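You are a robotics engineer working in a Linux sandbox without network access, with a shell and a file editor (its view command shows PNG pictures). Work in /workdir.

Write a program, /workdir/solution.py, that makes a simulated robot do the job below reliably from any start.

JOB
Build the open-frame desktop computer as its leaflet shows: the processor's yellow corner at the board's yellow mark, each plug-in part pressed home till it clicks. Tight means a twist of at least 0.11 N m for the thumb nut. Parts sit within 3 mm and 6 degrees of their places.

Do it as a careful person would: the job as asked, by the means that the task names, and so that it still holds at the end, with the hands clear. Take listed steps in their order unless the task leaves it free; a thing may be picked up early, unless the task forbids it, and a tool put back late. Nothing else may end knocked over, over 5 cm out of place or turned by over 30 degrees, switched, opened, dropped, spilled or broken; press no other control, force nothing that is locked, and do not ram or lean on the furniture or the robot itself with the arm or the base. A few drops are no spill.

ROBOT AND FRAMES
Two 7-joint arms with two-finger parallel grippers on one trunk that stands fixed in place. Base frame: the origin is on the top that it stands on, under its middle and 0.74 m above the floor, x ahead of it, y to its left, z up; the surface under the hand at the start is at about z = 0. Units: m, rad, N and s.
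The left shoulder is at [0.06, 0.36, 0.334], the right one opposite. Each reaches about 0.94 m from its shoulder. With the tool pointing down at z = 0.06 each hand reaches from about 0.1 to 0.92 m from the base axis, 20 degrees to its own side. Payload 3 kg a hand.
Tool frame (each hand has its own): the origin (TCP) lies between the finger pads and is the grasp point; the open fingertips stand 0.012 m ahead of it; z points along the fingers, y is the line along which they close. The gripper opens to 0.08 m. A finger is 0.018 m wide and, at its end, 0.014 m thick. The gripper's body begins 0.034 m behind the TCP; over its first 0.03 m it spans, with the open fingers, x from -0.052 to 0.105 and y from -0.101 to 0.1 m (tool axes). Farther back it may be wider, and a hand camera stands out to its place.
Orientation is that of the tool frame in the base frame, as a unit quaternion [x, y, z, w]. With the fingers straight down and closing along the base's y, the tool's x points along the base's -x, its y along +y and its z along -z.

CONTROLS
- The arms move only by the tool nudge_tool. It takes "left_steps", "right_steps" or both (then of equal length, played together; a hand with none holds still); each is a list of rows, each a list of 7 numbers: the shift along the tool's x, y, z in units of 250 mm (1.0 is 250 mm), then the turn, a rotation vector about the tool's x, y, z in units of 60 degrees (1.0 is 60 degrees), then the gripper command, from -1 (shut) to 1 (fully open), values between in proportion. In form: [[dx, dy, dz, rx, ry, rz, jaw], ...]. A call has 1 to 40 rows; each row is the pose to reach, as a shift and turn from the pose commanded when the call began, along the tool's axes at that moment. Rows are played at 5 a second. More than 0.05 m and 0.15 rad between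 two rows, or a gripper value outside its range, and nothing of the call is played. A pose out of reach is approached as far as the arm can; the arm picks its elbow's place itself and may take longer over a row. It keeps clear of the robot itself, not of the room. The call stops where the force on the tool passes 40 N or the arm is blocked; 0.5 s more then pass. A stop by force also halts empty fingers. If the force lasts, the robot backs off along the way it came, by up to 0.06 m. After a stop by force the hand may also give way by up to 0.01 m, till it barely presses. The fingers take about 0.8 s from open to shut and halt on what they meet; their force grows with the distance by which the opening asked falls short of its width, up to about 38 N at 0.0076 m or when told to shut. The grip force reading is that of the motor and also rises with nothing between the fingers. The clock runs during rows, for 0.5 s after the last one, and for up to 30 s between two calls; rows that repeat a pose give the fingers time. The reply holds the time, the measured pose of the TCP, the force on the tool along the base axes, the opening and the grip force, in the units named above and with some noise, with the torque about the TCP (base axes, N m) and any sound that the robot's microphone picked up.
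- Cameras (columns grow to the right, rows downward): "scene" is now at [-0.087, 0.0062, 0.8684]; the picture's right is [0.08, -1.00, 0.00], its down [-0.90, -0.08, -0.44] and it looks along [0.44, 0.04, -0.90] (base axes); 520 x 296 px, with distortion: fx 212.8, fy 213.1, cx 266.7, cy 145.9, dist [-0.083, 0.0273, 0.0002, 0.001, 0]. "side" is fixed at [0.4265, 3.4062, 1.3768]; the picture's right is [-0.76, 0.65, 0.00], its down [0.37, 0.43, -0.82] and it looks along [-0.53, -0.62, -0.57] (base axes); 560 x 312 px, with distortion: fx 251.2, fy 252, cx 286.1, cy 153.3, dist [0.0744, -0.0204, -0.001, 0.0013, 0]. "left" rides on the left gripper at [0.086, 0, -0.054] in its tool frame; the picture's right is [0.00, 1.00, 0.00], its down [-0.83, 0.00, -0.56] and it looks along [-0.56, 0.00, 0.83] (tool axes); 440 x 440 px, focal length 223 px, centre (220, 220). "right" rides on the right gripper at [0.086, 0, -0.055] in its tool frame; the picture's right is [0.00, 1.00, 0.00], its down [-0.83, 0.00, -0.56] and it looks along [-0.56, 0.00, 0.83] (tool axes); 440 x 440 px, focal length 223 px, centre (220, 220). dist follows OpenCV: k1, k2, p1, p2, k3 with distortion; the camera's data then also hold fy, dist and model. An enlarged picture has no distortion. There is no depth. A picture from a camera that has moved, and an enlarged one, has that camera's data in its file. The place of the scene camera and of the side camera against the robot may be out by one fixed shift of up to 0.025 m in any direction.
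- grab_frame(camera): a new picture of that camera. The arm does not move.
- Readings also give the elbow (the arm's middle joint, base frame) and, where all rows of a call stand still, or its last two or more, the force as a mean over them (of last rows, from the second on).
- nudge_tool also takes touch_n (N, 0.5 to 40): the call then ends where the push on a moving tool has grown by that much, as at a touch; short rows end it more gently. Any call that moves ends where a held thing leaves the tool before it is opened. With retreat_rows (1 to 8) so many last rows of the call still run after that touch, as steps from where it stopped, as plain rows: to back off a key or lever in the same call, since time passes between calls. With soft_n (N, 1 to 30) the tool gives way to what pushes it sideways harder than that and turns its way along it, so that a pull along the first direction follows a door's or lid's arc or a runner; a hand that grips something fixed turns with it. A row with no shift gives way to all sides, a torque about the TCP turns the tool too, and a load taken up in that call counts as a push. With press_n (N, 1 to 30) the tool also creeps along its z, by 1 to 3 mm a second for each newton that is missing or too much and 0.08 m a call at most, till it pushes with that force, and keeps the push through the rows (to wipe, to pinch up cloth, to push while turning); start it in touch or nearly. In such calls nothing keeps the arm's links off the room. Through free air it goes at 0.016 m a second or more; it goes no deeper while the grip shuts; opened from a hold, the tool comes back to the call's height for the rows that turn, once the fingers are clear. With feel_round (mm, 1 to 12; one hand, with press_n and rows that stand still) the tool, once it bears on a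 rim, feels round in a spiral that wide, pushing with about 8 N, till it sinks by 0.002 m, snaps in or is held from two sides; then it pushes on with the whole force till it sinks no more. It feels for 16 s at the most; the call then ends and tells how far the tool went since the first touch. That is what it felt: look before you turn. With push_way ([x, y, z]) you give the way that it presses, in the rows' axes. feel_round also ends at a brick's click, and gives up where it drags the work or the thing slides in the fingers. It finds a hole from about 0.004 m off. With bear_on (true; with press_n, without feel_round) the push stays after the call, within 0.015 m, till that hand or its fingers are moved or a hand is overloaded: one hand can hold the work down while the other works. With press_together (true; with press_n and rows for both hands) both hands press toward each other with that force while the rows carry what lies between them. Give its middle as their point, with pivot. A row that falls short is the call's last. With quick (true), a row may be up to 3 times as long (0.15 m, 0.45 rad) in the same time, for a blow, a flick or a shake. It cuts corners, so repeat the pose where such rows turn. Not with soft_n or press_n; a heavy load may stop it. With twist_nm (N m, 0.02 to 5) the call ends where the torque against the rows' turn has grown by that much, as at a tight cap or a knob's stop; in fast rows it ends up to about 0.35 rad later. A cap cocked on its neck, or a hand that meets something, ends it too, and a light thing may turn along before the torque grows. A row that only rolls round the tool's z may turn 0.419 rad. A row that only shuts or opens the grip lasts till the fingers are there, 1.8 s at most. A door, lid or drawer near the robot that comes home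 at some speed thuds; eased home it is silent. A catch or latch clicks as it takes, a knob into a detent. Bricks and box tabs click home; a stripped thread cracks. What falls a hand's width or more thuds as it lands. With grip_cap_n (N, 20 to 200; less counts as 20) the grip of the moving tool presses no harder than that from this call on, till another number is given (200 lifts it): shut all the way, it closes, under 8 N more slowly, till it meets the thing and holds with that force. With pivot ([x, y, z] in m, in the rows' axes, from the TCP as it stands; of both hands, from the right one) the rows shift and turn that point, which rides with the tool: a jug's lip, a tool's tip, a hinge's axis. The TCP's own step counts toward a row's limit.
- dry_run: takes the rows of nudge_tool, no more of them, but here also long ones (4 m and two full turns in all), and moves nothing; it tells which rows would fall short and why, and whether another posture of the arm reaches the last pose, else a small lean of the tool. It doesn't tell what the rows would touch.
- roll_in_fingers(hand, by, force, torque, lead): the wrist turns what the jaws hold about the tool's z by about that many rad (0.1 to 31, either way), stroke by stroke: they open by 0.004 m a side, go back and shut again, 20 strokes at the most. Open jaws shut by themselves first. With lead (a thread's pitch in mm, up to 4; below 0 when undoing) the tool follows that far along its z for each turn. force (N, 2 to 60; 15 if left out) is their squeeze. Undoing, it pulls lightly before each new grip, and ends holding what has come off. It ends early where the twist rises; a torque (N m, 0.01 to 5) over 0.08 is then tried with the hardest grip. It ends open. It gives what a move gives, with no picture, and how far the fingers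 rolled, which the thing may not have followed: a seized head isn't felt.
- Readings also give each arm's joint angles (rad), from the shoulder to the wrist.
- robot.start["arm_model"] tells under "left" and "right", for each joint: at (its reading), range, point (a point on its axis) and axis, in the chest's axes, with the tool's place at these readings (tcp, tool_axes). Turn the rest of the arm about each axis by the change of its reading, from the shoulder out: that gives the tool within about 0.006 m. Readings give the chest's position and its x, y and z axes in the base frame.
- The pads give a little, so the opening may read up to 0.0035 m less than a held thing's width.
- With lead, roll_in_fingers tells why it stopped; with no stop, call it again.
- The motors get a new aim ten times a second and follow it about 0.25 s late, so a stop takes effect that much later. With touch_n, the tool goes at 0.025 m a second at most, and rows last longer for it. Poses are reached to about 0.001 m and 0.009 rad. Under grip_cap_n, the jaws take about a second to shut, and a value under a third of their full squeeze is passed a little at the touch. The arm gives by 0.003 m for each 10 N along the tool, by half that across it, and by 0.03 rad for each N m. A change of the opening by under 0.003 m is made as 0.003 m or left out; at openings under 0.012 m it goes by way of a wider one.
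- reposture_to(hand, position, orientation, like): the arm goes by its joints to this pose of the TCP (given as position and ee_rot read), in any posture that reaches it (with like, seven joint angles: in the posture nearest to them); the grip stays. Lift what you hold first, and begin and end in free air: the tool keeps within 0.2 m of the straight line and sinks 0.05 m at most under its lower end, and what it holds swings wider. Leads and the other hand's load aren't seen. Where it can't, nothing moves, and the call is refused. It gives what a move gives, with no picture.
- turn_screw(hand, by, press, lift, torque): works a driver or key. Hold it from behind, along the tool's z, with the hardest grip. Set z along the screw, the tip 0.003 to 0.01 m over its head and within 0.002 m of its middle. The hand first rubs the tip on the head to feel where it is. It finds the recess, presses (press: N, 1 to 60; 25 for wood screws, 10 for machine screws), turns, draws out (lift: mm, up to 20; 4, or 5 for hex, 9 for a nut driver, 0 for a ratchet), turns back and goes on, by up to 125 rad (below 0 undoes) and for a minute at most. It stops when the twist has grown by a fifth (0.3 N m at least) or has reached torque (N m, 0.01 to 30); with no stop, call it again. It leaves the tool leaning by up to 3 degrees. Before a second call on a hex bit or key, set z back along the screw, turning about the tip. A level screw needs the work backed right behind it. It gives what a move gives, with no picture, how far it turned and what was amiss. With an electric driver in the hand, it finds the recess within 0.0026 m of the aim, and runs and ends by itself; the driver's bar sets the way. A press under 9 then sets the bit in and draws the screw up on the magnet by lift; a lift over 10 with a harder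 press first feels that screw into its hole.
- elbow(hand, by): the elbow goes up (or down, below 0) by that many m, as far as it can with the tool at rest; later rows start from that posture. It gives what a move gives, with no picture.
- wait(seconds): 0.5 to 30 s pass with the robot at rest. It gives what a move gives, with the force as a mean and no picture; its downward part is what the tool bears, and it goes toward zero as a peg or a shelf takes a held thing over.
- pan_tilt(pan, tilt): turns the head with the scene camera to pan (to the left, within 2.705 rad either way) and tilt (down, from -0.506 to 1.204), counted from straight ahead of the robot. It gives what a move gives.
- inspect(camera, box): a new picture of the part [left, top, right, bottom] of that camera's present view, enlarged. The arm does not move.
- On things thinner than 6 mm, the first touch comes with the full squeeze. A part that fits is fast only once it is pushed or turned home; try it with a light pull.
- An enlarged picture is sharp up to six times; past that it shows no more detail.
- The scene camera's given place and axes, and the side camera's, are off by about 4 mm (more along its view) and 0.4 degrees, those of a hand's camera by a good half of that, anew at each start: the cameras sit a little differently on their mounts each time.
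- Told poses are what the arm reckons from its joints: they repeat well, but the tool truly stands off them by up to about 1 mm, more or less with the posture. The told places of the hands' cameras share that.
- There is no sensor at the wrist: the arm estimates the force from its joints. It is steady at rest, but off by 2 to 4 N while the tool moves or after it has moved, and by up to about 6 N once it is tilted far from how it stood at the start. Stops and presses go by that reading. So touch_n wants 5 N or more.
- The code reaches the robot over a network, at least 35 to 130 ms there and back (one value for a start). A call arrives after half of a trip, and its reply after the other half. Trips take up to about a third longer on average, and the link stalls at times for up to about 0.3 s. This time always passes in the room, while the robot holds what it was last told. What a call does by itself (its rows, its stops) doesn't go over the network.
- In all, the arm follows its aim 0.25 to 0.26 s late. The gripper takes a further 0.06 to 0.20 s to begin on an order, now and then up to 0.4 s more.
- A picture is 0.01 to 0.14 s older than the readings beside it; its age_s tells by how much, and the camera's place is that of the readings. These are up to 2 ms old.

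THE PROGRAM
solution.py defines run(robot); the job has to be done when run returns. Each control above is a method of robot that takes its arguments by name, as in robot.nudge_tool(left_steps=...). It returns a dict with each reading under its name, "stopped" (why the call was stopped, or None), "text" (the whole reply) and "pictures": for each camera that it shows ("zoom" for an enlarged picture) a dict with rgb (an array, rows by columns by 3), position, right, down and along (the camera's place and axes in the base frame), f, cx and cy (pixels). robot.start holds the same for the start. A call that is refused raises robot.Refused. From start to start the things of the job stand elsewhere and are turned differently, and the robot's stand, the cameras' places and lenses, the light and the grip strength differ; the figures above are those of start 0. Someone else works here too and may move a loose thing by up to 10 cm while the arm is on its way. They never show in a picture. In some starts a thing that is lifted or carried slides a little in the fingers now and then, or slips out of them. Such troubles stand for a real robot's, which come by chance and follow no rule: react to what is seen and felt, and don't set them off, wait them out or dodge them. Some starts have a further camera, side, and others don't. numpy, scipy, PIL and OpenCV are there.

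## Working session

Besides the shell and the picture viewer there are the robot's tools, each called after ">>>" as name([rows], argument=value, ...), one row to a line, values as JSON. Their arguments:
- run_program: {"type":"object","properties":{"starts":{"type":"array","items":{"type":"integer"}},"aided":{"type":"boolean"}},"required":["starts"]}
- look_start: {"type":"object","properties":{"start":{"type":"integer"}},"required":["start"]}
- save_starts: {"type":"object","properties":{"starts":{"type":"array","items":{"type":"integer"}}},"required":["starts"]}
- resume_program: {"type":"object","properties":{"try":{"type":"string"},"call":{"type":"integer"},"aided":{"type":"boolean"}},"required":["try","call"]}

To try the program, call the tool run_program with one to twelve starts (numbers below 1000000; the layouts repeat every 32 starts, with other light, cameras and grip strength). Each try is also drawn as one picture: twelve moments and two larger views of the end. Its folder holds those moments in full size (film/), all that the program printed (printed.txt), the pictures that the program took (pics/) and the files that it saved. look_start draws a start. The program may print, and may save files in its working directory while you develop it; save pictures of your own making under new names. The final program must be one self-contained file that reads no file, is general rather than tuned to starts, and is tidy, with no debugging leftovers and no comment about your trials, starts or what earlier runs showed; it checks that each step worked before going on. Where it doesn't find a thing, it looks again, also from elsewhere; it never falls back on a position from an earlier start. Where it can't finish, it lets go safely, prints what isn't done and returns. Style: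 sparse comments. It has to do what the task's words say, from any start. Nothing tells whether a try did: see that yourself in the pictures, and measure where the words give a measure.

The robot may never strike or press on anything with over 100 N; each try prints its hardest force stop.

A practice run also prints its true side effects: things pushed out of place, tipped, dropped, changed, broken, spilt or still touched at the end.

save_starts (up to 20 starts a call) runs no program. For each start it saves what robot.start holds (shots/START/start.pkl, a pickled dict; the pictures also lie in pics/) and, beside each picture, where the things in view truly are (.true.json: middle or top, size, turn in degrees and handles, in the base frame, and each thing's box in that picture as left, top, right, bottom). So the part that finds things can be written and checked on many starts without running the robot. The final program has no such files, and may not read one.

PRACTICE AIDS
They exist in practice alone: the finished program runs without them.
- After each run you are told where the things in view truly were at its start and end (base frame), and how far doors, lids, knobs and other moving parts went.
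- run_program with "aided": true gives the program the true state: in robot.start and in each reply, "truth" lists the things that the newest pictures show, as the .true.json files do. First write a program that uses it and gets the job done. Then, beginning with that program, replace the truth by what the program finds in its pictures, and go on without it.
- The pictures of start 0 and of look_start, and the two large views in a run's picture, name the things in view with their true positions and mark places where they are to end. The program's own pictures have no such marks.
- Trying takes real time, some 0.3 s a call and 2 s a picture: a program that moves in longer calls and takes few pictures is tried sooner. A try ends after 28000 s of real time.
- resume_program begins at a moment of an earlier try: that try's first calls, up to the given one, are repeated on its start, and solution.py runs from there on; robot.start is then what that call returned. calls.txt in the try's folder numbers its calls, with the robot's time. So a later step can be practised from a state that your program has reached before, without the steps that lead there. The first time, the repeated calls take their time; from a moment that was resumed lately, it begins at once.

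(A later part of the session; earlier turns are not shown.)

```bash
cd /workdir; cat dev/p0_base.py dev/p1_fit.py
```

```text
"""Builds the open-frame desktop computer. Lengths are in mm, angles in degrees unless named otherwise."""
import functools
import itertools

import cv2
import numpy as np
from scipy.ndimage import median_filter, percentile_filter
from scipy.optimize import least_squares
from scipy.spatial import ConvexHull
from scipy.spatial.transform import Rotation

norm = np.linalg.norm


class Trouble(Exception):
    pass


# ---------------------------------------------------------------- poses

def pose(x=0.0, y=0.0, z=0.0, rx=0.0, ry=0.0, rz=0.0):
    T = np.eye(4)
    T[:3, :3] = Rotation.from_euler('xyz', [rx, ry, rz], degrees=True).as_matrix()
    T[:3, 3] = x, y, z
    return T


def twist(v):
    T = np.eye(4)
    T[:3, :3] = Rotation.from_rotvec(v[3:], degrees=True).as_matrix()
    T[:3, 3] = v[:3]
    return T


def untwist(T):
    return np.r_[T[:3, 3], Rotation.from_matrix(T[:3, :3]).as_rotvec(degrees=True)]


def inv(T):
    S = np.eye(4)
    S[:3, :3] = T[:3, :3].T
    S[:3, 3] = -T[:3, :3].T @ T[:3, 3]
    return S


def apply(T, P):
    return np.asarray(P, float) @ T[:3, :3].T + T[:3, 3]


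def shifted(T, x=0.0, y=0.0, z=0.0):
    return pose(x, y, z) @ T


def yaw_of(T):
    return np.degrees(np.arctan2(T[1, 0], T[0, 0]))


def tilt_of(T):
    return np.degrees(np.arccos(np.clip(T[2, 2], -1, 1)))


def wrap(angle, period=360.0):
    return (angle + period / 2) % period - period / 2


def unit(v):
    return v / np.maximum(norm(v, axis=-1, keepdims=True), 1e-9)


def gap(A, B):
    d = untwist(inv(A) @ B)
    return norm(d[:3]), norm(d[3:])


# ---------------------------------------------------------------- shapes and their fit to pictures

def features(rgb):
    c = np.log(np.asarray(rgb, np.float32) + 12)
    r, g, b = c[..., 0], c[..., 1], c[..., 2]
    return np.stack([0.3 * r + 0.5 * g + 0.2 * b, r - g, 0.5 * (r + g) - b], -1)


# Tones as `features` gives them: brightness, red against green, yellow against blue.
PAINT = dict(
    any=None, table=(4.78, 0.02, 0.06), frame=(3.97, 0, -0.05), stripe=(4.75, 0.58, 0.68), pcb=(4.25, -0.38, 0.08),
    gold=(4.7, 0.22, 0.7), cream=(5.15, 0.03, 0.13), black=(4.0, 0, 0.02), steel=(5.0, 0.03, 0.08),
    red=(4.15, 1.3, 0.8), teal=(4.2, -1.15, -0.48), orange=(4.9, 0.62, 0.87), purple=(4.4, 0.7, -0.5),
    yellow=(5.1, 0.25, 1.15), rack=(4.75, 0.32, 0.61), white=(5.38, 0.03, 0.09), blue=(4.1, -0.35, -0.6),
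    green=(4.6, -0.8, 0.25), fins=(4.8, 0.03, 0.08), mouth=None, finger=None)
PAINTS = list(PAINT)
TONES = np.array([c or (0, 0, 0) for c in PAINT.values()])
KNOWN = np.array([c is not None for c in PAINT.values()])
TELLING = KNOWN & np.array([p != 'steel' for p in PAINTS])
PALE = np.array([p in ('cream', 'white') for p in PAINTS])


class Solid:
    """A convex body. Edges blunter than `crease` degrees count only where they are its outline."""

    def __init__(self, points, paint, crease=40.0, weight=1.0):
        self.points = np.asarray(points, float)
        self.paint, self.crease, self.weight = paint, crease, weight
        hull = ConvexHull(self.points)
        planes = hull.equations
        self.planes = planes[np.unique(planes.round(5), axis=0, return_index=True)[1]]
        self.edges = []
        for i, (corners, others) in enumerate(zip(hull.simplices, hull.neighbors)):
            for k, j in enumerate(others):
                if j > i and planes[i, :3] @ planes[j, :3] < 0.99999:
                    self.edges.append((*self.points[np.delete(corners, k)], planes[i, :3], planes[j, :3]))

    def moved(self, T):
        return Solid(apply(T, self.points), self.paint, self.crease, self.weight)


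def box(x0, x1, y0, y1, z0, z1, paint, bevel=0.0, **more):
    corners = np.array(list(itertools.product((x0, x1), (y0, y1), (z0, z1))), float)
    if not bevel:
        return Solid(corners, paint, **more)
    inward = np.sign(corners.mean(0) - corners) * bevel
    return Solid(np.vstack([corners + inward * m for m in 1 - np.eye(3)]), paint, crease=80.0, **more)


def prism(outline, z0, z1, paint, **more):
    return Solid([(x, y, z) for x, y in outline for z in (z0, z1)], paint, **more)


def circle(x, y, r, n=24):
    a = np.arange(n) * 2 * np.pi / n
    return np.c_[x + r * np.cos(a), y + r * np.sin(a)]


def lathe(x, y, profile, paint, n=24, **more):
    return Solid([(*p, z) for r, z in profile for p in circle(x, y, r, n)], paint, **more)


def disc(x, y, r, z, paint, n=24, **more):
    return prism(circle(x, y, r, n), z - 0.02, z, paint, **more)


def rounded(x0, x1, y0, y1, r):
    return np.vstack([circle(x, y, r, 16) for x in (x0 + r, x1 - r) for y in (y0 + r, y1 - r)])


class Shape:
    def __init__(self, solids, step=2.0):
        self.solids = list(solids)
        self.planes = np.vstack([s.planes for s in self.solids])
        self.first = np.cumsum([0] + [len(s.planes) for s in self.solids])
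        self.paint = np.array([PAINTS.index(s.paint) for s in self.solids])
        self.middles = np.array([s.points.mean(0) for s in self.solids])
        self.radii = np.array([norm(s.points - m, axis=1).max() for s, m in zip(self.solids, self.middles)])
        self.points = np.vstack([s.points for s in self.solids])
        self.middle, self.half = (self.points.min(0) + self.points.max(0)) / 2, np.ptp(self.points, axis=0) / 2
        rows = []
        for i, s in enumerate(self.solids):
            for a, b, n1, n2 in s.edges:
                length = norm(b - a)
                if length > 0.25 and s.weight:
                    n = max(1, round(length / step))
                    sharp = n1 @ n2 < np.cos(np.radians(s.crease))
                    share = s.weight * min(1.0, 1.5 * length / n / step)
                    rows += [np.r_[a + (b - a) * (k + 0.5) / n, (b - a) / length, n1, n2, sharp, share, i]
                             for k in range(n)]
        self.samples = np.array(rows).reshape(-1, 15)

    def distance(self, P):
        """A lower bound on each point's distance; below zero inside."""
        return np.maximum.reduceat(P @ self.planes[:, :3].T + self.planes[:, 3], self.first[:-1], axis=1).min(1)

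    def cast(self, eye, rays):
        """Distance, paint and face normal of the first hit of each unit ray."""
        far = np.full(len(rays), np.inf)
        paint, normal = np.zeros(len(rays), int), np.zeros((len(rays), 3))
        to = self.middles - eye
        near = (to * to).sum(1) - (rays @ to.T) ** 2 < self.radii ** 2
        for i in np.flatnonzero(near.any(0)):
            ids = np.flatnonzero(near[:, i])
            planes = self.planes[self.first[i]:self.first[i + 1]]
            slope = rays[ids] @ planes[:, :3].T
            t = -(planes[:, :3] @ eye + planes[:, 3]) / np.where(np.abs(slope) < 1e-9, 1e-9, slope)
            entry = np.where(slope < -1e-9, t, -np.inf)
            face, enter = entry.argmax(1), entry.max(1)
            hit = (enter < np.where(slope >= -1e-9, t, np.inf).min(1)) & (enter > 0) & (enter < far[ids])
            far[ids[hit]], paint[ids[hit]], normal[ids[hit]] = enter[hit], self.paint[i], planes[face[hit], :3]
        return far, paint, normal


class View:
    """A picture with its camera's pose T, and the (shape, pose) pairs known to stand in it."""

    def __init__(self, picture, T, others=()):
        self.rgb = np.ascontiguousarray(picture['rgb'], np.uint8)
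        self.f, self.c = picture['f'], np.array([picture['cx'], picture['cy']]) - 0.5
        self.T, self.others, self.moving = T, list(others), {}
        self.size = np.array(self.rgb.shape[1::-1])
        self.blurred = {}

    def tones(self, blur):
        if blur not in self.blurred:
            self.blurred[blur] = features(cv2.GaussianBlur(self.rgb.astype(np.float32), (0, 0), blur))
        return self.blurred[blur]

    def project(self, P):
        Q = apply(inv(self.T), P)
        return Q[..., :2] / np.maximum(Q[..., 2:], 1.0) * self.f + self.c

    def rays(self, uv):
        xy = (np.asarray(uv, float) - self.c) / self.f
        return unit(np.concatenate([xy, np.ones_like(xy[..., :1])], -1) @ self.T[:3, :3].T)

    def on_level(self, uv, z):
        rays = self.rays(uv)
        return self.T[:3, 3] + rays * ((z - self.T[2, 3]) / np.minimum(rays[..., 2:], -1e-3))

    def inside(self, uv, margin=2.0):
        return ((uv >= margin) & (uv <= self.size - 1 - margin)).all(-1)

    def sample(self, uv, blur=0.8):
        flat = uv.reshape(-1, 2).astype(np.float32)
        grid = np.vstack([flat, np.zeros((256 - len(flat) % 256, 2), np.float32)]).reshape(-1, 256, 2)
        out = cv2.remap(self.tones(blur), grid, None, cv2.INTER_LINEAR, borderMode=cv2.BORDER_REPLICATE)
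        return out.reshape(-1, 3)[:len(flat)].reshape(*uv.shape[:-1], 3)

    def cast(self, uv, things):
        rays = self.rays(uv)
        far, paint = np.full(len(rays), np.inf), np.zeros(len(rays), int)
        normal, which = np.zeros((len(rays), 3)), np.full(len(rays), -1)
        for i, (shape, T) in enumerate(things):
            d, p, n = shape.cast(apply(inv(T), self.T[:3, 3]), rays @ T[:3, :3])
            hit = d < far
            far[hit], paint[hit], normal[hit], which[hit] = d[hit], p[hit], n[hit] @ T[:3, :3].T, i
        return far, paint, normal, which


class Outline:
    """The edges that a shape at pose T shows in a view, with the change of tone expected across each."""

    def __init__(self, shape, T, view, ground='any', most=900):
        s = shape.samples
        sight = apply(inv(T), view.T[:3, 3]) - s[:, :3]
        a, b = (s[:, 6:9] * sight).sum(1) > 0, (s[:, 9:12] * sight).sum(1) > 0
        keep = ((a != b) | (a & b & (s[:, 12] > 0))) & view.inside(view.project(apply(T, s[:, :3])), 4)
        s = s[keep]
        if len(s) > most:
            s = s[np.random.default_rng(0).choice(len(s), most, replace=False)]
        P = apply(T, s[:, :3])
        uv = view.project(P)
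        along = view.project(apply(T, s[:, :3] + s[:, 3:6])) - uv
        across = unit(along) @ np.array([[0.0, 1.0], [-1.0, 0.0]])
        far = norm(P - view.T[:3, 3], axis=1)
        aside = np.maximum(0.8, 0.15 * view.f / far)[:, None] * across
        things = [(shape, T)] + view.others
        (d1, p1, n1, w1), (d2, p2, n2, w2) = (view.cast(uv + k * aside, things) for k in (-1, 1))
        slack = 1.0 + 4 * far / view.f
        own = ((w1 == 0) & (d1 < far + 3 * slack)) | ((w2 == 0) & (d2 < far + 3 * slack))
        seen = own & (view.cast(uv, things)[0] > far - 0.6) & (np.minimum(d1, d2) > far - 3 * slack)
        p1, p2 = (np.where(w < 0, PAINTS.index(ground), p) for p, w in ((p1, w1), (p2, w2)))
        flush = (p1 == p2) & ((n1 * n2).sum(1) > 0.9)
        keep = seen & ~flush & (norm(along, axis=1) > 0.3 * view.f / far)
        change = (TONES[p2] - TONES[p1]) * (KNOWN[p1] & KNOWN[p2])[:, None]
        change[:, 0] *= (PALE[p1] | PALE[p2]) & (np.abs(change[:, 0]) > 0.7)
        self.view, self.points, self.uv, self.across = view, s[keep, :3], uv[keep], across[keep]
        self.change = (unit(change) * (norm(change, axis=1) > 0.3)[:, None])[keep]
        self.weight = (s[:, 13] * np.where(p1 == p2, 0.35, 1.0))[keep]
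        self.scale = (view.f / far)[keep]
        self.samples = s[keep]

    def strength(self, step):
        """How well changes of tone `step` (samples, places, 3) pass for these edges."""
        size = norm(step, axis=-1)
        agree = (step * self.change[:, None]).sum(-1) / (size + 1e-6)
        signed = self.change.any(1)[:, None]
        return size * np.where(signed, np.clip(0.45 + agree, 0, 1), 1.0)

    def profile(self, reach, stride):
        k = np.arange(-reach - 1, reach + 2) * stride
        tones = self.view.sample(self.uv[:, None] + k[:, None] * self.across[:, None], round(0.7 * stride, 1))
        return self.strength(tones[:, 2:] - tones[:, :-2])

    def slopes(self, T, axes):
        """Pixels that each edge moves across itself per mm or degree of a twist in the frame `axes`."""
        P = apply(inv(axes) @ T, self.points)
        return np.stack([((self.view.project(apply(axes @ twist(0.05 * e), P)) - self.uv) * self.across).sum(1)
                         for e in np.eye(6)], 1) / 0.05


def soft(strength):
    return strength ** 2 / (strength ** 2 + 0.12 ** 2)


def peaks(outline, reach, stride):
    r = outline.profile(reach + 1, stride)
    left, mid, right = r[:, :-2], r[:, 1:-1], r[:, 2:]
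    k = np.arange(-reach, reach + 1)
    value = np.where((mid >= left) & (mid > right), mid / (mid + 0.25) * np.exp(-(k / reach) ** 2), 0)
    i, j = np.arange(len(r)), value.argmax(1)
    a, b, c = left[i, j], mid[i, j], right[i, j]
    return (k[j] + 0.5 * (c - a) / np.maximum(2 * b - a - c, 1e-6)) * stride, soft(b) * (value[i, j] > 0)


class Fit:
    def __init__(self, T, score, count):
        self.T, self.score = T, score * count / (count + 4)


def refine(shape, T, views, free, ground='any', frame=None, reach=(1.5, 0.8, 0.5, 0.4)):
    """Least-squares fit of the edges. `free`: how far the pose may be off along the six axes of `frame`."""
    free = np.maximum(np.array(free, float), 1e-4)
    local = pose(*shape.middle) if frame is None else inv(T) @ frame
    total, score, count = np.zeros(6), 0.0, 0.0
    for span in reach:
        outlines = [o for o in (Outline(shape, T, v, ground) for v in views) if len(o.uv) > 3]
        if not outlines:
            return Fit(T, 0.0, 0.0)
        axes, rows = T @ local, []
        for o in outlines:
            pixels = max(2.0, span * np.median(o.scale))
            stride = max(1.0, round(pixels / 6))
            offset, found = peaks(o, int(np.ceil(pixels / stride)), stride)
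            trust = np.full(len(o.uv), min(1.0, 100 / o.weight.sum()) / (0.4 * max(1.0, span * np.median(o.scale))) ** 2)
            rows.append(np.c_[o.slopes(T, axes), offset, found, o.weight, trust, np.full(len(o.uv), pixels)])
        rows = np.vstack(rows)
        J, (offset, found, weight, trust, pixels) = rows[:, :6], rows[:, 6:].T
        step = np.zeros(6)
        for width in (1.0, 0.6, 0.4, 0.3, 0.3):
            w = trust * weight * found / (1 + ((offset - J @ step) / (width * pixels)) ** 2) ** 2
            step = np.linalg.solve(J.T * w @ J + np.diag(free ** -2.0), J.T * w @ offset - total / free ** 2)
        T, total = axes @ twist(step) @ inv(local), total + step
        good = found * np.exp(-((offset - J @ step) / (0.6 * pixels)) ** 2)
        score, count = (weight * good).sum() / weight.sum(), weight.sum()
    return Fit(T, score, count)


def scan(shape, T, views, shifts, ground='any', grain=1.0, most=300):
    """Scores the shape at pose T moved by each of `shifts`; `grain` is their spacing."""
    total, count = np.zeros(len(shifts)), 8.0
    for view in views:
        o = Outline(shape, T, view, ground, most)
        if len(o.uv) < 4:
            continue
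        stride = max(1.0, round(0.6 * grain * np.median(o.scale)))
        uv = view.project(apply(T, o.points)[:, None] + shifts)
        a, b = (view.sample(uv + k * stride * o.across[:, None], round(0.7 * stride, 1)) for k in (-1, 1))
        total += o.weight @ (soft(0.6 * o.strength(b - a)) * view.inside(uv))
        count += o.weight.sum()
    return total / count


def grid(spans, grain):
    return np.array(list(itertools.product(*(np.arange(-round(s / grain), round(s / grain) + 1) * grain
                                             for s in spans))))


def search(shape, guesses, views, shifts, free, ground='any', grain=1.0, frame=None, tries=3):
    """Tries each guess at each shift and refines the best few."""
    ranked = []
    for T in guesses:
        scores = scan(shape, T, views, shifts, ground, grain)
        ranked.append((scores.max(), shifted(T, *shifts[scores.argmax()])))
    ranked.sort(key=lambda pair: -pair[0])
    reach = tuple(r for r in (4.0, 2.5) if r < 1.6 * grain) + (1.5, 0.8, 0.5, 0.4)
    fits = [refine(shape, T, views, free, ground, frame, reach) for _, T in ranked[:tries]]
    return max(fits, key=lambda fit: fit.score)
```

```bash
cd /workdir; cat dev/p2_parts.py dev/p2_find.py
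```

```text
# ---------------------------------------------------------------- the parts
# Each has its origin under its middle, with x to the right, y to the rear and z up as the leaflet draws it.

SIGNS = list(itertools.product((-1, 1), (-1, 1)))
UPRIGHT, UPSIDE_DOWN = [pose()], [pose(rx=180)]
ON_X, ON_Y = [pose(ry=90), pose(ry=-90)], [pose(rx=90), pose(rx=-90)]
STUDS = [(76 * x, 76 * y) for x, y in SIGNS]
BOARD_ON_STAND = 23.0


class Part:
    """`body`: the box to grip; `turns`: its symmetry about z (0 if round); `rests`: how it may lie."""

    def __init__(self, name, solids, body=None, turns=1, rests=UPRIGHT, fallen=(), step=1.5):
        self.name, self.shape, self.turns = name, Shape(solids, step), turns
        self.body = None if body is None else np.reshape(body, (3, 2)).astype(float)
        self.rests, self.fallen = list(rests), list(fallen)
        self.radius = norm(self.shape.points - self.shape.middle, axis=1).max()

    def balls(self, T):
        """Balls that cover the part at pose T."""
        counts = np.ceil(self.shape.half / 14).astype(int)
        cell = self.shape.half / counts
        middles = list(itertools.product(*((2 * np.arange(n) + 1 - n) * c for n, c in zip(counts, cell))))
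        return np.c_[apply(T, self.shape.middle + middles), np.full(len(middles), norm(cell))]


def block(x, y, a, b, z0, z1, paint, **more):
    return box(x - a, x + a, y - b, y + b, z0, z1, paint, **more)


def socket(x, y, a, b, top, wall, paint, foot=0.0):
    return [block(x, y, a, b, foot, top, paint), block(x, y, a - wall, b - wall, top, top + 0.02, 'mouth')]


def corner_mark(x, y, z):
    return prism([(x, y), (x + 12, y), (x, y + 12)], z, z + 0.05, 'yellow')


def board_solids():
    solids = [block(0, 0, 85, 85, -3, 0, 'pcb'), box(-85, -60.3, -51.2, 56, -0.5, 30, 'steel', bevel=0.6),
              block(-14, -47, 43, 10.7, 0, 3, 'black'), block(-10, 12, 23.75, 23.75, 0, 3, 'black'),
              block(-10, 12, 17.1, 17.1, 0, 3.05, 'gold'), corner_mark(-41.35, -19.33, 0)]
    solids += [disc(x, y, 5.5, 0.03, 'gold') for x, y in STUDS]
    for row in [(-36, 73, 13.4, 3.7, 7, 1.6, 'black'), (4, 73, 9.15, 5.4, 12, 1.8, 'steel'),
                (35, 4, 3.5, 66, 7.4, 1.55, 'black'), (56, 4, 3.5, 66, 7.4, 1.55, 'black'),
                (77, 4, 6.5, 27, 12, 1.85, 'cream'), (76, -46, 5.35, 7.9, 9, 1.6, 'black'),
                (-11, -71, 45, 3.9, 11.5, 2.1, 'cream')]:
        solids += socket(*row)
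    for a, b in SIGNS:
        solids += [block(-10 + 22.85 * a, 12 + 18.05 * b, 1.45, 6.25, 3, 5.9, 'steel'),
                   block(-10 + 18.05 * a, 12 + 22.85 * b, 6.25, 1.45, 3, 5.9, 'steel'),
                   block(-14 + 38.2 * a, -47 + 12.15 * b, 6.1, 0.85, 0, 7.3, 'black')]
    for a in (-1, 1):
        solids += [block(-14 + 43.05 * a, -47, 1.25, 13, 0, 7.3, 'black'),
                   lathe(-10, 12 + 36.5 * a, [(1.8, 0), (1.8, 17), (0.8, 19)], 'gold', 12)]
    for y in range(-12, 44, 11):
        solids += [block(-52.4, y, 3.25, 3.25, 0, 6, 'frame'), lathe(-45, y, [(2.5, 0), (2.5, 5.7)], 'steel', 12)]
    return solids


def holder_solids():
    solids = [prism(rounded(-115, 115, -117.5, 117.5, 6), 0, 8, 'rack')]
    for x, y, a, b, top in [(-88, 35, 6.5, 68.5, 15), (-50, 35, 6.5, 68.5, 15), (-5, 60, 8.8, 29.3, 18),
                            (85, 73, 15.4, 6, 14), (85, 25, 11.4, 7.5, 18), (0, -97.3, 59.5, 3.4, 19.5)]:
        solids.append(block(x, y, a, b, 8, top, 'rack'))
    return solids + socket(35, -12, 8, 10.4, 15.5, 5.2, 'rack', 8) + socket(-20, -85, 47.5, 6.7, 17, 5.4, 'rack', 8)


LEAFLET = Part('leaflet', [block(0, 148.5, 210, 148.5, -2, 0, 'white').moved(pose(rx=63))], step=6)
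MAT = Part('mat', [box(-620, 630, -900, 0, -2, 0, 'table')], step=6)
FOOTING = Part('robot', [lathe(0, 0, [(54, 0), (54, 20), (44, 70)], 'frame'), box(-80, 68, -30, 30, 60, 135, 'black')] + [
    solid.moved(pose(60, y)) for y in (-360, 360) for solid in (
        prism([(14, -96), (14, 96), (-140, -74), (-140, 74)], 0, 16, 'white'),
        Solid([(*p, z) for x, r, z in ((0, 74, 0), (0, 74, 30), (0, 57, 140), (-90, 66, 0), (-90, 60, 95))
               for p in circle(x, 0, r)], 'white'),
        lathe(0, 0, [(58, 140), (58, 333)], 'white'))], step=5)
FRAME = Part('frame', [prism(rounded(-107.5, 107.5, -107.5, 107.5, 11), 0, 10, 'frame'),
                       box(-101, 101, -106.3, -98.2, 10, 10.2, 'stripe')]
             + [lathe(x, y, [(2.05, 10), (2.05, 35.5), (1.2, 38)], 'steel', 16) for x, y in STUDS], step=2)
HOLDER = Part('card holder', holder_solids(), step=2.5)
PAD = Part('processor block', [block(0, 0, 16, 26, 0, 14, 'white', bevel=0.6)], turns=2)
BOARD = Part('main board', board_solids(), (-85, -60.3, -51.2, 56, 7, 30))
SPACER = Part('spacer', [lathe(0, 0, [(5.6, 0), (6, 0.4), (6, 13.6), (5.6, 14)], 'gold', 32, crease=50),
                         disc(0, 0, 3.1, 14.03, 'mouth', 20), disc(0, 0, 3.1, -0.01, 'mouth', 20)],
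              (-6, 6, -6, 6, 0, 14), 0, fallen=ON_X[:1], step=0.7)
NUT = Part('thumb nut', [lathe(0, 0, [(7.95, 0), (7.95, 9.6)], 'red', 32),
                         disc(0, 0, 2.6, 9.63, 'mouth', 20), disc(0, 0, 2.6, -0.01, 'mouth', 20)],
           (-8, 8, -8, 8, 0, 9.6), 0, fallen=ON_X[:1], step=0.7)
DRIVE = Part('drive', [block(0, 0, 39.7, 9.95, 0, 2, 'black'), block(0, 0, 39.7, 9.95, 2, 9.5, 'teal')]
             + [block(0, 4.5 * k, 39.7, 0.92, 9.5, 12.5, 'teal') for k in range(-2, 3)],
             (-39.7, 39.7, -10, 10, 0, 12.5), 2, fallen=ON_Y[:1] + UPSIDE_DOWN)
PROCESSOR = Part('processor', [block(0, 0, 20, 20, 0, 1.4, 'pcb'), block(0, 0, 16.5, 16.5, 1.4, 4.5, 'steel', bevel=0.35),
                               corner_mark(-15, -15, 4.5)],
                 (-16.5, 16.5, -16.5, 16.5, 1.4, 4.5), fallen=UPSIDE_DOWN, step=1)
STICK = Part('boot stick', [block(0, 0, 6, 2.25, 0, 11, 'steel'), block(0, 0, 8.9, 3.95, 10.5, 42.3, 'yellow', bevel=1.2)],
             (-9, 9, -4, 4, 11, 42), 2, (), ON_Y[:1], step=1)
WIRELESS = Part('wireless card', [block(0, 0, 10.4, 0.8, 0, 32, 'pcb'), box(-9, 9, -3.2, -0.8, 8, 29, 'steel')],
                (-10.4, 10.4, -3.2, 0.8, 8, 32), 1, (), ON_Y, step=1)
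SINK = Part('heat sink', [block(3.04 * k, 0, 0.7, 28, 8, 34, 'fins', weight=1.0 if abs(k) == 9 else 0.12) for k in range(-9, 10)]
            + [block(0, 0, 28, 28, 4.7, 8, 'fins'), block(0, 0, 18, 18, 0, 4.7, 'steel', weight=0),
               block(0, 0, 7.55, 42.4, 4.7, 7.5, 'steel')]
            + [disc(0, y, 2.8, 7.53, 'mouth', 16) for y in (-36.5, 36.5)]
            + [lathe(23.5 * a, 23.5 * b, [(1.5, 34), (1.5, 39), (1, 40)], 'steel', 12) for a, b in SIGNS],
            (-28, 28, -28, 28, 8, 34), 2, fallen=ON_X[:1] + UPSIDE_DOWN)
FAN = Part('fan', [block(0, 0, 28, 28, 0, 14, 'orange'), disc(0, 0, 25.8, 14.03, 'black', 48)]
           + [disc(23.5 * a, 23.5 * b, 1.85, 14.03, 'mouth', 12) for a, b in SIGNS],
           (-28, 28, -28, 28, 0, 14), 4, fallen=ON_X[:1])
MEMORY = Part('memory module', [block(0, 0, 0.7, 63, 0, 7, 'pcb'), block(0, 0, 3, 66.2, 6.5, 33.7, 'red', bevel=0.4),
                                box(-3.4, 3.4, 29.8, 62.3, 27, 34, 'white')],
              (-3, 3, -66, 66, 7, 33.7), 1, (), ON_X)
POWER = Part('power module', [block(0, 0, 3.4, 24, 0, 11, 'black'), block(0, 0, 4.5, 24.8, 10.5, 40, 'purple', bevel=0.6)],
             (-4.5, 4.5, -25, 25, 11, 40), 2, (), ON_X[:1])
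BUTTON = Part('power button', [block(0, 0, 2.45, 5, 0, 8, 'black'), block(0, 0, 7.9, 7.9, 7.9, 24, 'white', bevel=0.8),
                               lathe(0, 0, [(5.4, 24), (5.4, 25.5)], 'green')],
              (-8, 8, -8, 8, 8, 24), 2, ON_X[:1] + ON_Y[:1], UPRIGHT + UPSIDE_DOWN, step=0.8)
CARD = Part('graphics card', [box(-58, 92, -0.8, 1.8, 9, 66, 'black'), block(0, 0, 42, 0.8, 4.2, 9, 'black'),
                              box(-42, -31.1, -0.8, 0.8, 0, 4.2, 'gold'), box(-28.9, 42, -0.8, 0.8, 0, 4.2, 'gold'),
                              box(-54, 90, -17, -0.8, 11, 65.5, 'blue', bevel=0.8), box(-59.3, -58, -17, 1.8, 9, 70, 'steel')],
            (-54, 90, -17, 1.8, 9, 66), 1, ON_Y[:1], ON_Y[1:] + UPRIGHT + UPSIDE_DOWN)

IN_HOLDER = [(MEMORY, pose(-88, 35, 9)), (MEMORY, pose(-50, 35, 9)), (POWER, pose(-5, 60, 9)),
             (STICK, pose(85, 25, 9)), (WIRELESS, pose(85, 73, 9))]
STOCKED = Part('card holder', HOLDER.shape.solids + [s.moved(T) for part, T in IN_HOLDER for s in part.shape.solids], step=2.5)


# ---------------------------------------------------------------- finding parts in a picture

TABLE, GOLD, FINS = (PAINTS.index(p) for p in ('table', 'gold', 'fins'))


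def paint_distance(tones, paint):
    """Squared distance from a paint, which may look paler or stronger, and darker or brighter, than it is."""
    hue, grey = TONES[paint, 1:] - TONES[TABLE, 1:], tones[..., 1:3] - TONES[TABLE, 1:]
    strong = norm(hue)
    share = np.clip(grey @ hue / (strong ** 2 + 1e-6), 0.5, 1.3)
    off = norm(grey - share[..., None] * hue, axis=-1) / (0.1 + 0.12 * strong)
    glare = (tones[..., 0] > 5.25) & (paint == GOLD)
    return np.minimum(np.where(glare, 1.0, 9.0),
                      off ** 2 + ((tones[..., 0] - TONES[paint, 0]) / (0.3 + 0.45 * min(strong, 1.0))) ** 2)


def likeness(tones, paint, under):
    """From -1 to 1: is this tone rather the paint, or what would be seen there without it?"""
    if paint == FINS:
        return np.clip(np.minimum(2 * np.log(tones[..., 3] / 1.7), 3 - 0.5 * paint_distance(tones, paint)), -1, 1)
    other = np.zeros(tones.shape[:-1])
    for p in np.unique(under):
        other = np.where(under == p, paint_distance(tones, p), other)
    return np.clip((np.minimum(other, 6.0) - paint_distance(tones, paint)) / 4, -1, 1)


class Sight:
    """A view with the light taken out, judged by the things known to be in it."""

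    def __init__(self, view):
        self.view = view
        u, v = np.meshgrid(*(np.arange(2, n, 5.0) for n in view.size))
        uv = np.stack([u, v], -1)
        _, paint, _, which = view.cast(uv.reshape(-1, 2), view.others)
        self.under = np.where(which < 0, TABLE, paint).reshape(u.shape)
        light = view.sample(uv, 1.5) - TONES[self.under]
        self.light = np.stack([median_filter(light[..., k], 27, mode='mirror') for k in range(3)], -1)
        rough = cv2.GaussianBlur(np.abs(view.tones(0.6)[..., 0] - view.tones(2.0)[..., 0]), (0, 0), 2.0)[2::5, 2::5]
        self.rough = (rough + 1e-3) / (percentile_filter(rough, 20, 27, mode='mirror') + 2e-3)

    def at(self, uv):
        j, i = np.moveaxis(np.clip(np.round((uv - 2) / 5).astype(int), 0, np.array(self.under.shape[::-1]) - 1), -1, 0)
        return np.concatenate([self.view.sample(uv) - self.light[i, j], self.rough[i, j, None]], -1), self.under[i, j]

    def painted(self, shape, T):
        """How well the faces of the shape at pose T show their paints, and what share of it is in sight."""
        corners = self.view.project(apply(T, shape.points))
        uv = np.random.default_rng(0).uniform(corners.min(0), corners.max(0), (900, 2))
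        whole = (self.view.cast(uv, [(shape, T)])[3] == 0).sum()
        uv = uv[self.view.inside(uv)]
        _, paint, normal, which = self.view.cast(uv, [(shape, T)] + self.view.others)
        tones, under = self.at(uv)
        weight = (which == 0) * (0.3 + np.maximum(normal[:, 2], 0))
        total, count = 0.0, 1e-6
        for p in np.unique(paint[(which == 0) & TELLING[paint]]):
            w = weight * (paint == p)
            total += w @ likeness(tones, p, under) / np.sqrt(w.sum())
            count += np.sqrt(w.sum())
        return total / count, (which == 0).sum() / (whole + 1)


class TopView:
    """A picture redrawn as a map of the bench, on which outlines are looked for."""
    LEVEL = 10.0

    def __init__(self, sight, grain, bounds):
        self.sight, self.grain, view = sight, grain, sight.view
        corners = view.on_level(np.array([(0, 0), (0, 1), (1, 0), (1, 1)]) * view.size, self.LEVEL)[:, :2]
        self.origin = np.maximum(corners.min(0), bounds[0])
        counts = np.maximum((np.minimum(corners.max(0), bounds[1]) - self.origin) // grain, 4).astype(int)
        x, y = np.meshgrid(*(np.arange(2 * n) * grain / 2 for n in counts), indexing='ij')
        uv = view.project(np.stack([x + self.origin[0], y + self.origin[1], 0 * x + self.LEVEL], -1))
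        self.seen = view.inside(uv)[::2, ::2]
        self.tones, self.under = sight.at(uv[::2, ::2])
        dx, dy = np.gradient(cv2.GaussianBlur(view.sample(uv), (0, 0), 0.7), axis=(0, 1))
        steps = [soft(2 * norm(dx * np.cos(a) + dy * np.sin(a), axis=-1)) for a in np.arange(8, dtype=np.float32) * np.pi / 8]
        self.layers = {k: self.seen * cv2.dilate(steps[k] - 0.6 * steps[k - 4], np.ones((3, 3)))[::2, ::2] for k in range(8)}

    def layer(self, key):
        if key not in self.layers:
            self.layers[key] = (self.seen * likeness(self.tones, PAINTS.index(key), self.under)).astype(np.float32)
        return self.layers[key]

    def matches(self, part, rest, most):
        """The best few poses of the part as it lies that way up, each with a score."""
        T, points, angles, paints, weights = stencil(part, rest)
        eye = self.sight.view.T[:3, 3]
        flat = points[:, :2] * ((eye[2] - self.LEVEL) / (eye[2] - points[:, 2:])) / self.grain
        pad = int(norm(flat, axis=1).max()) + 2
        layers = {key: np.pad(self.layer(key), pad) for key in [*range(8), *set(paints)]}
        span = 360 / max(1, part.turns) if abs(rest[2, 2]) > 0.9 else 360
        count = 1 if part.turns == 0 and abs(rest[2, 2]) > 0.9 else int(np.clip(pad * 2.6, 24, 90) * span / 360)
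        (n, m), scores = self.seen.shape, []
        for yaw in np.arange(count) * span / count:
            keys = np.round((angles + yaw) / 22.5).astype(int) % 8
            total = np.zeros((n, m), np.float32)
            for (i, j), key, w in zip(np.round(flat @ pose(rz=yaw)[:2, :2].T).astype(int) + pad, [*keys, *paints], weights):
                total += w * layers[key][i:i + n, j:j + m]
            scores.append(total)
        best, turn = np.max(scores, 0), np.argmax(scores, 0)
        tops = np.argwhere((best >= cv2.dilate(best, np.ones((7, 7)))) & self.seen)
        found = []
        for i, j in sorted(tops, key=lambda ij: -best[ij[0], ij[1]])[:most]:
            spot = np.r_[self.origin + self.grain * np.array([i, j]), self.LEVEL]
            spot = eye + (spot - eye) * (eye[2] - np.median(points[:, 2])) / (eye[2] - self.LEVEL)
            found.append((best[i, j], pose(spot[0], spot[1], rz=turn[i, j] * span / count) @ T))
        return found


def level_under(point, things):
    down = np.array([[0.0, 0.0, -1.0]])
    drops = [shape.cast(apply(inv(T), (point[0], point[1], 900)), down @ T[:3, :3])[0][0] for shape, T in things]
    return 900 - min(drops + [900])


def spot(top, part, rests, most, highest=16.0):
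    """Places where the part seems to lie, on nothing taller than `highest`, as (score, pose)."""
    sight, view, found = top.sight, top.sight.view, []
    for rest in rests:
        for match, T in top.matches(part, rest, most):
            middle, eye = apply(T, part.shape.middle), view.T[:3, 3]
            level = level_under(middle, view.others)
            if match < 0.42 or level > highest:
                continue
            T = shifted(T, *((eye - middle) * level / (eye[2] - middle[2])))
            spin = 5 if part.turns or abs(rest[2, 2]) < 0.9 else 0
            fit = refine(part.shape, T, [view], (3, 3, 2, 1, 1, spin), 'table', pose(*apply(T, part.shape.middle)),
                         top.grain * np.array([1.5, 1.0, 0.7, 0.6]))
            paints, share = sight.painted(part.shape, fit.T)
            if share > 0.45:
                found.append((0.5 * match + (0.4 * fit.score + 0.15 * paints) * share, fit.T))
    return sorted(found, key=lambda pair: -pair[0])


def laid(part, rest):
    points = apply(rest, part.shape.points)
    low, high = points.min(0), points.max(0)
    return shifted(rest, -(low[0] + high[0]) / 2, -(low[1] + high[1]) / 2, -low[2])


def stencil(part, rest):
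    """Edge points with their directions and face points with their paints, as seen from straight above."""
    T, rng = laid(part, rest), np.random.default_rng(1)
    f = 200 * 2000 / part.radius
    view = View(dict(rgb=np.zeros((440, 440, 3)), f=f, cx=220, cy=220), pose(0.1, 0.1, 2000, rx=180))
    outline = Outline(part.shape, T, view, 'table', 3000)
    edges = np.searchsorted(np.cumsum(outline.weight), (np.arange(56) + 0.5) / 56 * outline.weight.sum())
    uv = rng.uniform(20, 420, (3000, 2))
    far, paint, _, which = view.cast(uv, [(part.shape, T)])
    faces, shares = [], []
    for p in np.unique(paint[(which == 0) & TELLING[paint]]):
        ids = np.flatnonzero((paint == p) & (which == 0))
        faces += list(ids[:round(0.4 * np.sqrt(len(ids)))])
    points = np.vstack([apply(T, outline.points[edges]), view.T[:3, 3] + view.rays(uv[faces]) * far[faces, None]])
    angles = np.degrees(np.arctan2(-outline.across[edges, 1], outline.across[edges, 0]))
    weights = np.r_[np.full(56, 1 / 56), np.full(len(faces), 0.5 / max(1, len(faces)))].astype(np.float32)
    return T, points, angles, [PAINTS[p] for p in paint[faces]], weights
```

```bash
cd /workdir; cat dev/p3_arm.py dev/p4_hand.py
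```

```text
# ---------------------------------------------------------------- arm postures and paths

MOUNT = pose(86.0, 0, -54.5) @ pose(ry=-34.1) @ pose(rz=90)
HAND_BALLS = np.array([(0, y, -68, 38) for y in (-68, -23, 23, 68)] + [(82, 0, -66, 30), (45, 0, -88, 22)]
                      + [(0, y, -9, 21) for y in (-48, -16, 16, 48)], float)


def hand_down(x, y, z, yaw=0.0, lean=0.0):
    """Fingers down, the camera toward the robot at yaw 0; a lean of 34 has the camera look straight down."""
    return pose(x, y, z, rz=yaw) @ pose(ry=180 + lean)


def beads(a, b, radius):
    n = int(norm(np.subtract(b, a)) / radius) + 2
    return np.c_[np.linspace(a, b, n), np.full(n, radius)]


STAND = np.vstack([beads((5, 0, 120), (-160, 0, 830), 22), beads((-80, 0, 100), (42, 0, 100), 35),
                   [(0, 0, 30, 54), (-120, 0, 890, 75)]]
                  + [np.r_[beads((60, y, 130), (60, y, 300), 60), beads((55, y, 35), (-20, y, 35), 80)]
                     for y in (-360, 360)])


class Chain:
    """One arm's kinematics, with balls that cover its links."""

    def __init__(self, model, chest):
        self.at, self.limits = np.array(model['at']), np.array(model['range'])
        self.points = P = apply(chest, 1000 * np.array(model['point']))
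        self.axes = A = unit(np.array(model['axis']))
        tool = pose(*(1000 * np.array(model['tcp'])))
        tool[:3, :3] = Rotation.from_matrix(np.array(model['tool_axes']).T).as_matrix()
        self.tool = chest @ tool
        self.K = np.array([np.cross(np.eye(3), a) for a in A])
        fore = A[4] * np.sign(A[4] @ (P[4] - P[3]))
        balls = [(0, P[0] + s * A[1], 62) for s in (-55, 55)]
        balls += [(2, P[0] + t * (P[2] - P[0]), 60) for t in (0.3, 0.55, 0.8)]
        balls += [(2, P[3] + s * A[3], 62) for s in (-55, 55)]
        balls += [(4, P[4] - d * fore, 60) for d in (320, 250, 190)]
        balls += [(4, P[4] - d * fore + s * A[5], r) for d, r in ((125, 42), (62, 46), (0, 52)) for s in (-55, 55)]
        balls += [(6, apply(self.tool, (0, 0, -d)), 48) for d in (250, 187, 125)]
        balls += [(6, apply(self.tool, b[:3]), b[3]) for b in HAND_BALLS]
        self.link, self.middles, self.radii = (np.array(column) for column in zip(*balls))

    def links(self, Q):
        d = (np.atleast_2d(Q) - self.at)[..., None, None]
        L = np.tile(np.eye(4), (len(d), 7, 1, 1))
        L[..., :3, :3] += np.sin(d) * self.K + (1 - np.cos(d)) * (self.K @ self.K)
        L[..., :3, 3] = self.points - (L[..., :3, :3] @ self.points[..., None])[..., 0]
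        for i in range(1, 7):
            L[:, i] = L[:, i - 1] @ L[:, i]
        return L

    def tools(self, Q):
        return self.links(Q)[:, 6] @ self.tool

    def balls(self, Q, load=()):
        load = np.reshape(load, (-1, 4))
        L = self.links(Q)[:, np.r_[self.link, np.full(len(load), 6)]]
        middles = np.vstack([self.middles, apply(self.tool, load[:, :3])])
        return (L[..., :3, :3] @ middles[..., None])[..., 0] + L[..., :3, 3], np.r_[self.radii, load[:, 3]]

    def solve(self, T, Q, swing=None, rounds=45):
        """Joint angles for T from each seed in Q; `swing` asks for the elbow that far out of the upright plane."""
        Q = np.array(Q, float)
        swing = np.full(len(Q), np.nan) if swing is None else swing
        side = unit(np.cross((0, 0, 1), T[:3, 3] - 200 * T[:3, 2] - self.points[0]))
        for i in range(rounds + 1):
            L = self.links(Q)
            F = L[:, 6] @ self.tool
            a = (L[..., :3, :3] @ self.axes[..., None])[..., 0]
            p = (L[..., :3, :3] @ self.points[..., None])[..., 0] + L[..., :3, 3]
            error = np.c_[(T[:3, 3] - F[:, :3, 3]) / 300,
                          Rotation.from_matrix(T[:3, :3] @ F[:, :3, :3].transpose(0, 2, 1)).as_rotvec()]
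            if i == rounds:
                return Q, norm(error, axis=1) < 1.5e-3
            asked = np.isfinite(swing) * (0.4 if i < rounds - 10 else 0.0)
            row = (np.cross(a, p[:, 3:4] - p) @ side) * (np.arange(7) < 3) / 300 * asked[:, None]
            J = np.concatenate([np.cross(a, F[:, None, :3, 3] - p) / 300, a, row[..., None]], 2)
            error = np.c_[error, asked * (np.nan_to_num(swing) - (p[:, 3] - self.points[0]) @ side) / 300]
            for _ in range(2):
                step = np.linalg.solve(J @ J.transpose(0, 2, 1) + 2e-4 * np.eye(7), J @ error[..., None])[..., 0]
                stuck = ((Q <= self.limits[:, 0] + 0.03) & (step < 0)) | ((Q >= self.limits[:, 1] - 0.03) & (step > 0))
                if not stuck.any():
                    break
                J = J * ~stuck[..., None]
            step *= np.minimum(1, 0.4 / (norm(step, axis=1, keepdims=True) + 1e-9))
            Q = np.clip(Q + step, self.limits[:, 0] + 0.03, self.limits[:, 1] - 0.03)

    def postures(self, T, near, spare=0):
        way = T[:3, 3] - 200 * T[:3, 2] - self.points[0]
        heading = np.arctan2(way[1], way[0]) * self.axes[0, 2]
        seeds = [(s, heading, 0.25, 0, 2.3, 0, 0.9, roll) for s in (0, -90, 90, -190, 190) for roll in (-2.6, -0.8, 1.0)]
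        loose = np.vstack([near, np.random.default_rng(spare).uniform(*self.limits.T, (spare, 7))])
        seeds = np.vstack([seeds, np.c_[np.full(len(loose), np.nan), loose]])
        Q, solved = self.solve(T, seeds[:, 1:], seeds[:, 0])
        return Q[solved]

    def strain(self, Q):
        margin = np.minimum(Q - self.limits[:, 0], self.limits[:, 1] - Q)
        wanted = np.array([0.3, 0.3, 0.3, 0.14, 0.3, 0.3, 0.3])
        elbow = self.balls(Q)[0][:, 5:7, 2].mean(1)
        return (3 * (np.maximum(0, 1 - margin / wanted) ** 2).sum(1) + 0.35 * np.abs(Q[:, [2, 4]]).sum(1)
                + np.maximum(0, 560 - elbow) / 200)


def box_distance(P, T, half):
    d = np.abs(apply(inv(T), P)) - half
    return norm(np.maximum(d, 0), axis=-1) + np.minimum(d.max(-1), 0)


def ball_distance(P, balls):
    square = (P * P).sum(-1)[..., None] + (balls[:, :3] ** 2).sum(1) - 2 * P @ balls[:, :3].T
    return (np.sqrt(np.maximum(square, 0)) - balls[:, 3]).min(-1)


class Space:
    """What an arm has to keep off: the room's boxes, the things' boxes, the robot's stand and the other arm."""

    def __init__(self, chain, room, things, other, load=()):
        self.chain, self.room, self.things, self.load = chain, room, things, load
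        self.balls = np.vstack([STAND, np.reshape(other, (-1, 4))])

    def clearance(self, Q, in_transit=True):
        P, r = self.chain.balls(Q, self.load)
        P, r = P[:, 2:], r[2:]
        hand = len(self.chain.radii) - len(HAND_BALLS) - 2
        own = ball_distance(P[:, 5:], self.balls) - r[5:]
        far = ball_distance(P[:, :5], self.balls[np.abs(self.balls[:, 1] - self.chain.points[0, 1]) > 1]) - r[:5]
        upper = (norm(P[:, hand - 3:, None] - np.concatenate([self.chain.balls(Q)[0][:, :2], P[:, :3]], 1)[:, None],
                      axis=-1).min(2) - 60 - r[hand - 3:])
        free = np.min([box_distance(P, *b) for b in self.room], 0) - r
        low = np.min([P[..., 2]] + [box_distance(P, *b) for b in self.things], 0) - r
        if not in_transit:
            own, free, low = own[:, :hand + 1], free[:, :hand + 6], low[:, :hand]
        return np.hstack([own, far, upper, free, low]).min(1)

    def passable(self, a, b, margin):
        return self.clearance(np.linspace(a, b, int(np.abs(b - a).max() / 0.03) + 2)).min() > margin

    def path(self, a, b, seed=0):
        margin = min(18.0, self.clearance(np.array([a, b])).min() - 2.0)
        if self.passable(a, b, margin):
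            return [a, b]
        rng = np.random.default_rng(seed)
        trees = [[(a, None)], [(b, None)]]
        for k in range(900):
            middle = a + rng.uniform() * (b - a)
            aim = np.clip(middle + rng.normal(size=7) * min(1.2, 0.15 + k / 150), *(self.chain.limits.T + [[0.1], [-0.1]]))
            tips = []
            for tree in (trees if k % 2 else trees[::-1]):
                node = min(tree, key=lambda n: norm(n[0] - aim))
                line = np.linspace(node[0], aim, int(np.abs(aim - node[0]).max() / 0.03) + 2)
                blocked = np.flatnonzero(self.clearance(line) <= margin)
                if len(blocked):
                    if blocked[0] < 6:
                        break
                    aim = line[blocked[0] - 3]
                tree.append((aim, node))
                tips.append((tree[-1], not len(blocked)))
            if len(tips) == 2 and tips[1][1]:
                halves = [[], []]
                for half, (node, _) in zip(halves, tips if k % 2 else tips[::-1]):
                    while node:
                        half.append(node[0])
                        node = node[1]
                return self.shortened(halves[0][::-1] + halves[1][1:], margin)
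        return None

    def shortened(self, path, margin):
        for _ in range(2):
            points = [q for a, b in zip(path, path[1:]) for q in np.linspace(a, b, 4)[:-1]] + [path[-1]]
            path, i = [points[0]], 0
            while i < len(points) - 1:
                i = next((j for j in range(len(points) - 1, i + 1, -1) if self.passable(points[i], points[j], margin)), i + 1)
                path.append(points[i])
            path = path[::-1]
        return path


# ---------------------------------------------------------------- one arm with its hand and camera

@functools.lru_cache(None)
def hand_shape(opening):
    solids = [box(-26, 26, -101, 101, -110, -34, 'finger', weight=0), box(-52, 0, -20, 20, -90, -36, 'finger', weight=0),
              box(0, 105, -18, 18, -100, -34, 'finger', weight=0)]
    outline = [(9, 0, 12), (9, 14, 12), (9, 0, -5), (10.5, 25, -22), (10.5, 25, -34), (10.5, 11, -34)]
    return Shape(solids + [Solid([(a * x, side * (opening / 2 + y), z) for x, y, z in outline for a in (-1, 1)], 'finger', weight=0)
                           for side in (-1, 1)])


@functools.lru_cache(None)
def finger_shape(opening):
    return Shape(hand_shape(opening).solids[-2:])


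def clearance(shape, T, things):
    """How far the shape at pose T keeps off these (shape, pose) pairs, counted up to 10 mm."""
    least = 10.0
    for other, S in things:
        M = inv(S) @ T
        if box_distance(apply(M, shape.middle), pose(*other.middle), other.half) < norm(shape.half) + 10:
            edges = apply(inv(M), other.samples[:, :3])
            edges = edges[(np.abs(edges - shape.middle) < shape.half + 10).all(1)]
            least = min(least, other.distance(apply(M, shape.points)).min(), shape.distance(edges).min(initial=10))
    return least


def camera_pose(picture):
    T = pose(*(1000 * np.array(picture['position'])))
    T[:3, :3] = Rotation.from_matrix(np.c_[picture['right'], picture['down'], picture['along']]).as_matrix()
    return T


def hand_looking(eye, target, yaw=0.0):
    along = unit(np.subtract(target, eye))
    right = unit(np.cross(pose(rz=yaw)[:3, 0], along))
    T = pose(*eye)
    T[:3, :3] = np.c_[right, np.cross(along, right), along]
    return T @ inv(MOUNT)


class Arm:
    """`T` is the tool's measured pose, `aim` its commanded one, `fix` the correction of its camera's place."""

    def __init__(self, robot, side, bench):
        self.robot, self.side, self.bench = robot, side, bench
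        self.chain = Chain(robot.start['arm_model'][side], pose(*(1000 * np.array(robot.start['chest position']))))
        self.home = hand_down(260, self.chain.points[0, 1], 480)
        self.fix, self.calibrated, self.jaw, self.other = np.eye(4), False, 80.0, None
        self.read(robot.start)
        self.aim = self.T

    def read(self, reply):
        def value(name):
            return np.array(reply[f'{self.side}_{name}'], float)
        self.T = pose(*(1000 * value('position')))
        self.T[:3, :3] = Rotation.from_quat(value('ee_rot')).as_matrix()
        self.q, self.width = value('joint angles'), 1000 * float(value('grip_width'))
        self.force, self.moment = value('contact_force'), value('moment')
        self.stopped, self.text = reply['stopped'], reply['text']

    @property
    def held(self):
        return next((thing for thing in self.bench.things if thing.on is self), None)

    def play(self, rows, **options):
        """Runs through rows of (pose, opening); tells whether it got to the end."""
        steps = [[*(untwist(inv(self.aim) @ T) / np.repeat([250, 60], 3)).tolist(), float(jaw) / 40 - 1] for T, jaw in rows]
        self.read(self.robot.nudge_tool(**{self.side + '_steps': steps}, **options))
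        goal, self.jaw = rows[-1]
        self.aim = self.T if self.stopped or 'press_n' in options or 'soft_n' in options else goal
        return not self.stopped

    def rows(self, a, b, step=25.0):
        d = untwist(inv(a) @ b)
        n = int(max(norm(d[:3]) / step, norm(d[3:]) / 6)) + 1
        return [(a @ twist(d * (k + 1) / n), self.jaw) for k in range(n)]

    def move(self, *goals, step=25.0, **options):
        rows = [row for a, b in zip((self.aim, *goals), goals) for row in self.rows(a, b, step)]
        return all(self.play(rows[i:i + 40], **options) for i in range(0, len(rows), 40))

    def open_to(self, opening):
        self.play([(self.aim, min(opening, 80.0))])

    def space(self, load=None):
        held = self.held
        if load is None:
            load = () if held is None else held.part.balls(held.local)
        P, r = self.other.chain.balls(self.other.q)
        return Space(self.chain, self.bench.room, self.bench.boxes(), np.c_[P[0], r], load)

    def posture(self, T, space, in_transit=True, thorough=True):
        """The least awkward joint angles for T, with their cost."""
        best = np.inf, None
        for spare in (0, 60, 300) if thorough else (0,):
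            Q = self.chain.postures(T, self.q, spare)
            if len(Q):
                free = space.clearance(Q, in_transit)
                cost = self.chain.strain(Q) + np.maximum(0, 30 - free) / 15 + 0.1 * np.abs(Q - self.q).max(1)
                cost[free < 0] = np.inf
                best = min(best, (cost.min(), Q[cost.argmin()]), key=lambda pair: pair[0])
            if best[0] < 3:
                break
        return best

    def go(self, T, q=None):
        """A planned move through free air."""
        space = self.space()
        q = self.posture(T, space)[1] if q is None else q
        if q is None:
            return False
        for attempt in range(3):
            self.rise()
            path = space.path(self.q, q, attempt)
            if path and self.follow(path, T):
                return True
        log('go failed', self.side, show(T), path is None)  #dbg
        return False

    def follow(self, path, T):
        stops = [q for a, b in zip(path, path[1:]) for q in np.linspace(a, b, int(np.abs(b - a)[:6].max() / 1.2) + 2)[1:]]
        for q, goal in zip(stops, [*self.chain.tools(stops)[:-1], T]):
            try:
                self.read(self.robot.reposture_to(hand=self.side, position=(goal[:3, 3] / 1000).tolist(), like=q.tolist(),
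                                                  orientation=Rotation.from_matrix(goal[:3, :3]).as_quat().tolist()))
            except self.robot.Refused:
                return False
            self.aim = self.T if self.stopped else goal
            if self.stopped:
                return False
        return True

    def lifted(self, T, q, space, least=0.0, way=(0, 0, 1)):
        """The first pose on the way up from T that is clear of all things, with its joint angles."""
        best = -np.inf, T, q
        for height in np.arange(least, least + 141, 10):
            above = shifted(T, *(height * np.array(way)))
            (q,), (solved,) = self.chain.solve(above, [q], rounds=12)
            free = space.clearance(q)[0] - height / 40
            if solved and free > best[0]:
                best = free, above, q
            if not solved or free + height / 40 > 20:
                break
        return best

    def rise(self):
        above = self.lifted(self.aim, self.q, self.space())[1]
        if gap(above, self.aim)[0] > 1:
            self.move(above)

    def park(self):
        if gap(self.T, self.home)[0] > 20 and not self.go(self.home):
            raise Trouble(f'the {self.side} arm found no way back')

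    def look(self, zoom=1.0, at=None):
        middle = np.array([220.0, 220.0])
        if at is not None:
            P = apply(inv(self.T @ MOUNT), at)
            middle = np.clip(middle + 223 * P[:2] / max(P[2], 1), 220 / zoom, 440 - 220 / zoom)
        frame = np.clip(np.r_[middle - 220 / zoom, middle + 220 / zoom], 0, 440)
        picture = self.robot.inspect(camera=self.side, box=frame.tolist())['pictures']['zoom']
        view = View(picture, self.T @ self.fix @ inv(self.T) @ camera_pose(picture))
        for arm in self, self.other:
            view.moving[arm] = (finger_shape if arm is self else hand_shape)(round(arm.width)), arm.T
            if arm.held:
                view.moving[arm.held] = arm.held.part.shape, arm.held.T
        return view

    def frame_on(self, points, margin):
        """A picture that just takes in these points."""
        P = apply(inv(self.T @ MOUNT), points)
        uv = P[:, :2] / np.maximum(P[:, 2:], 20)
        low, high = np.maximum(uv.min(0), -0.98), np.minimum(uv.max(0), 0.98)
        half = (high - low).max() / 2 + margin / np.median(P[:, 2])
        return self.look(np.clip(0.98 / half, 1, 6), apply(self.T @ MOUNT, 100 * np.r_[(low + high) / 2, 1]))
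```

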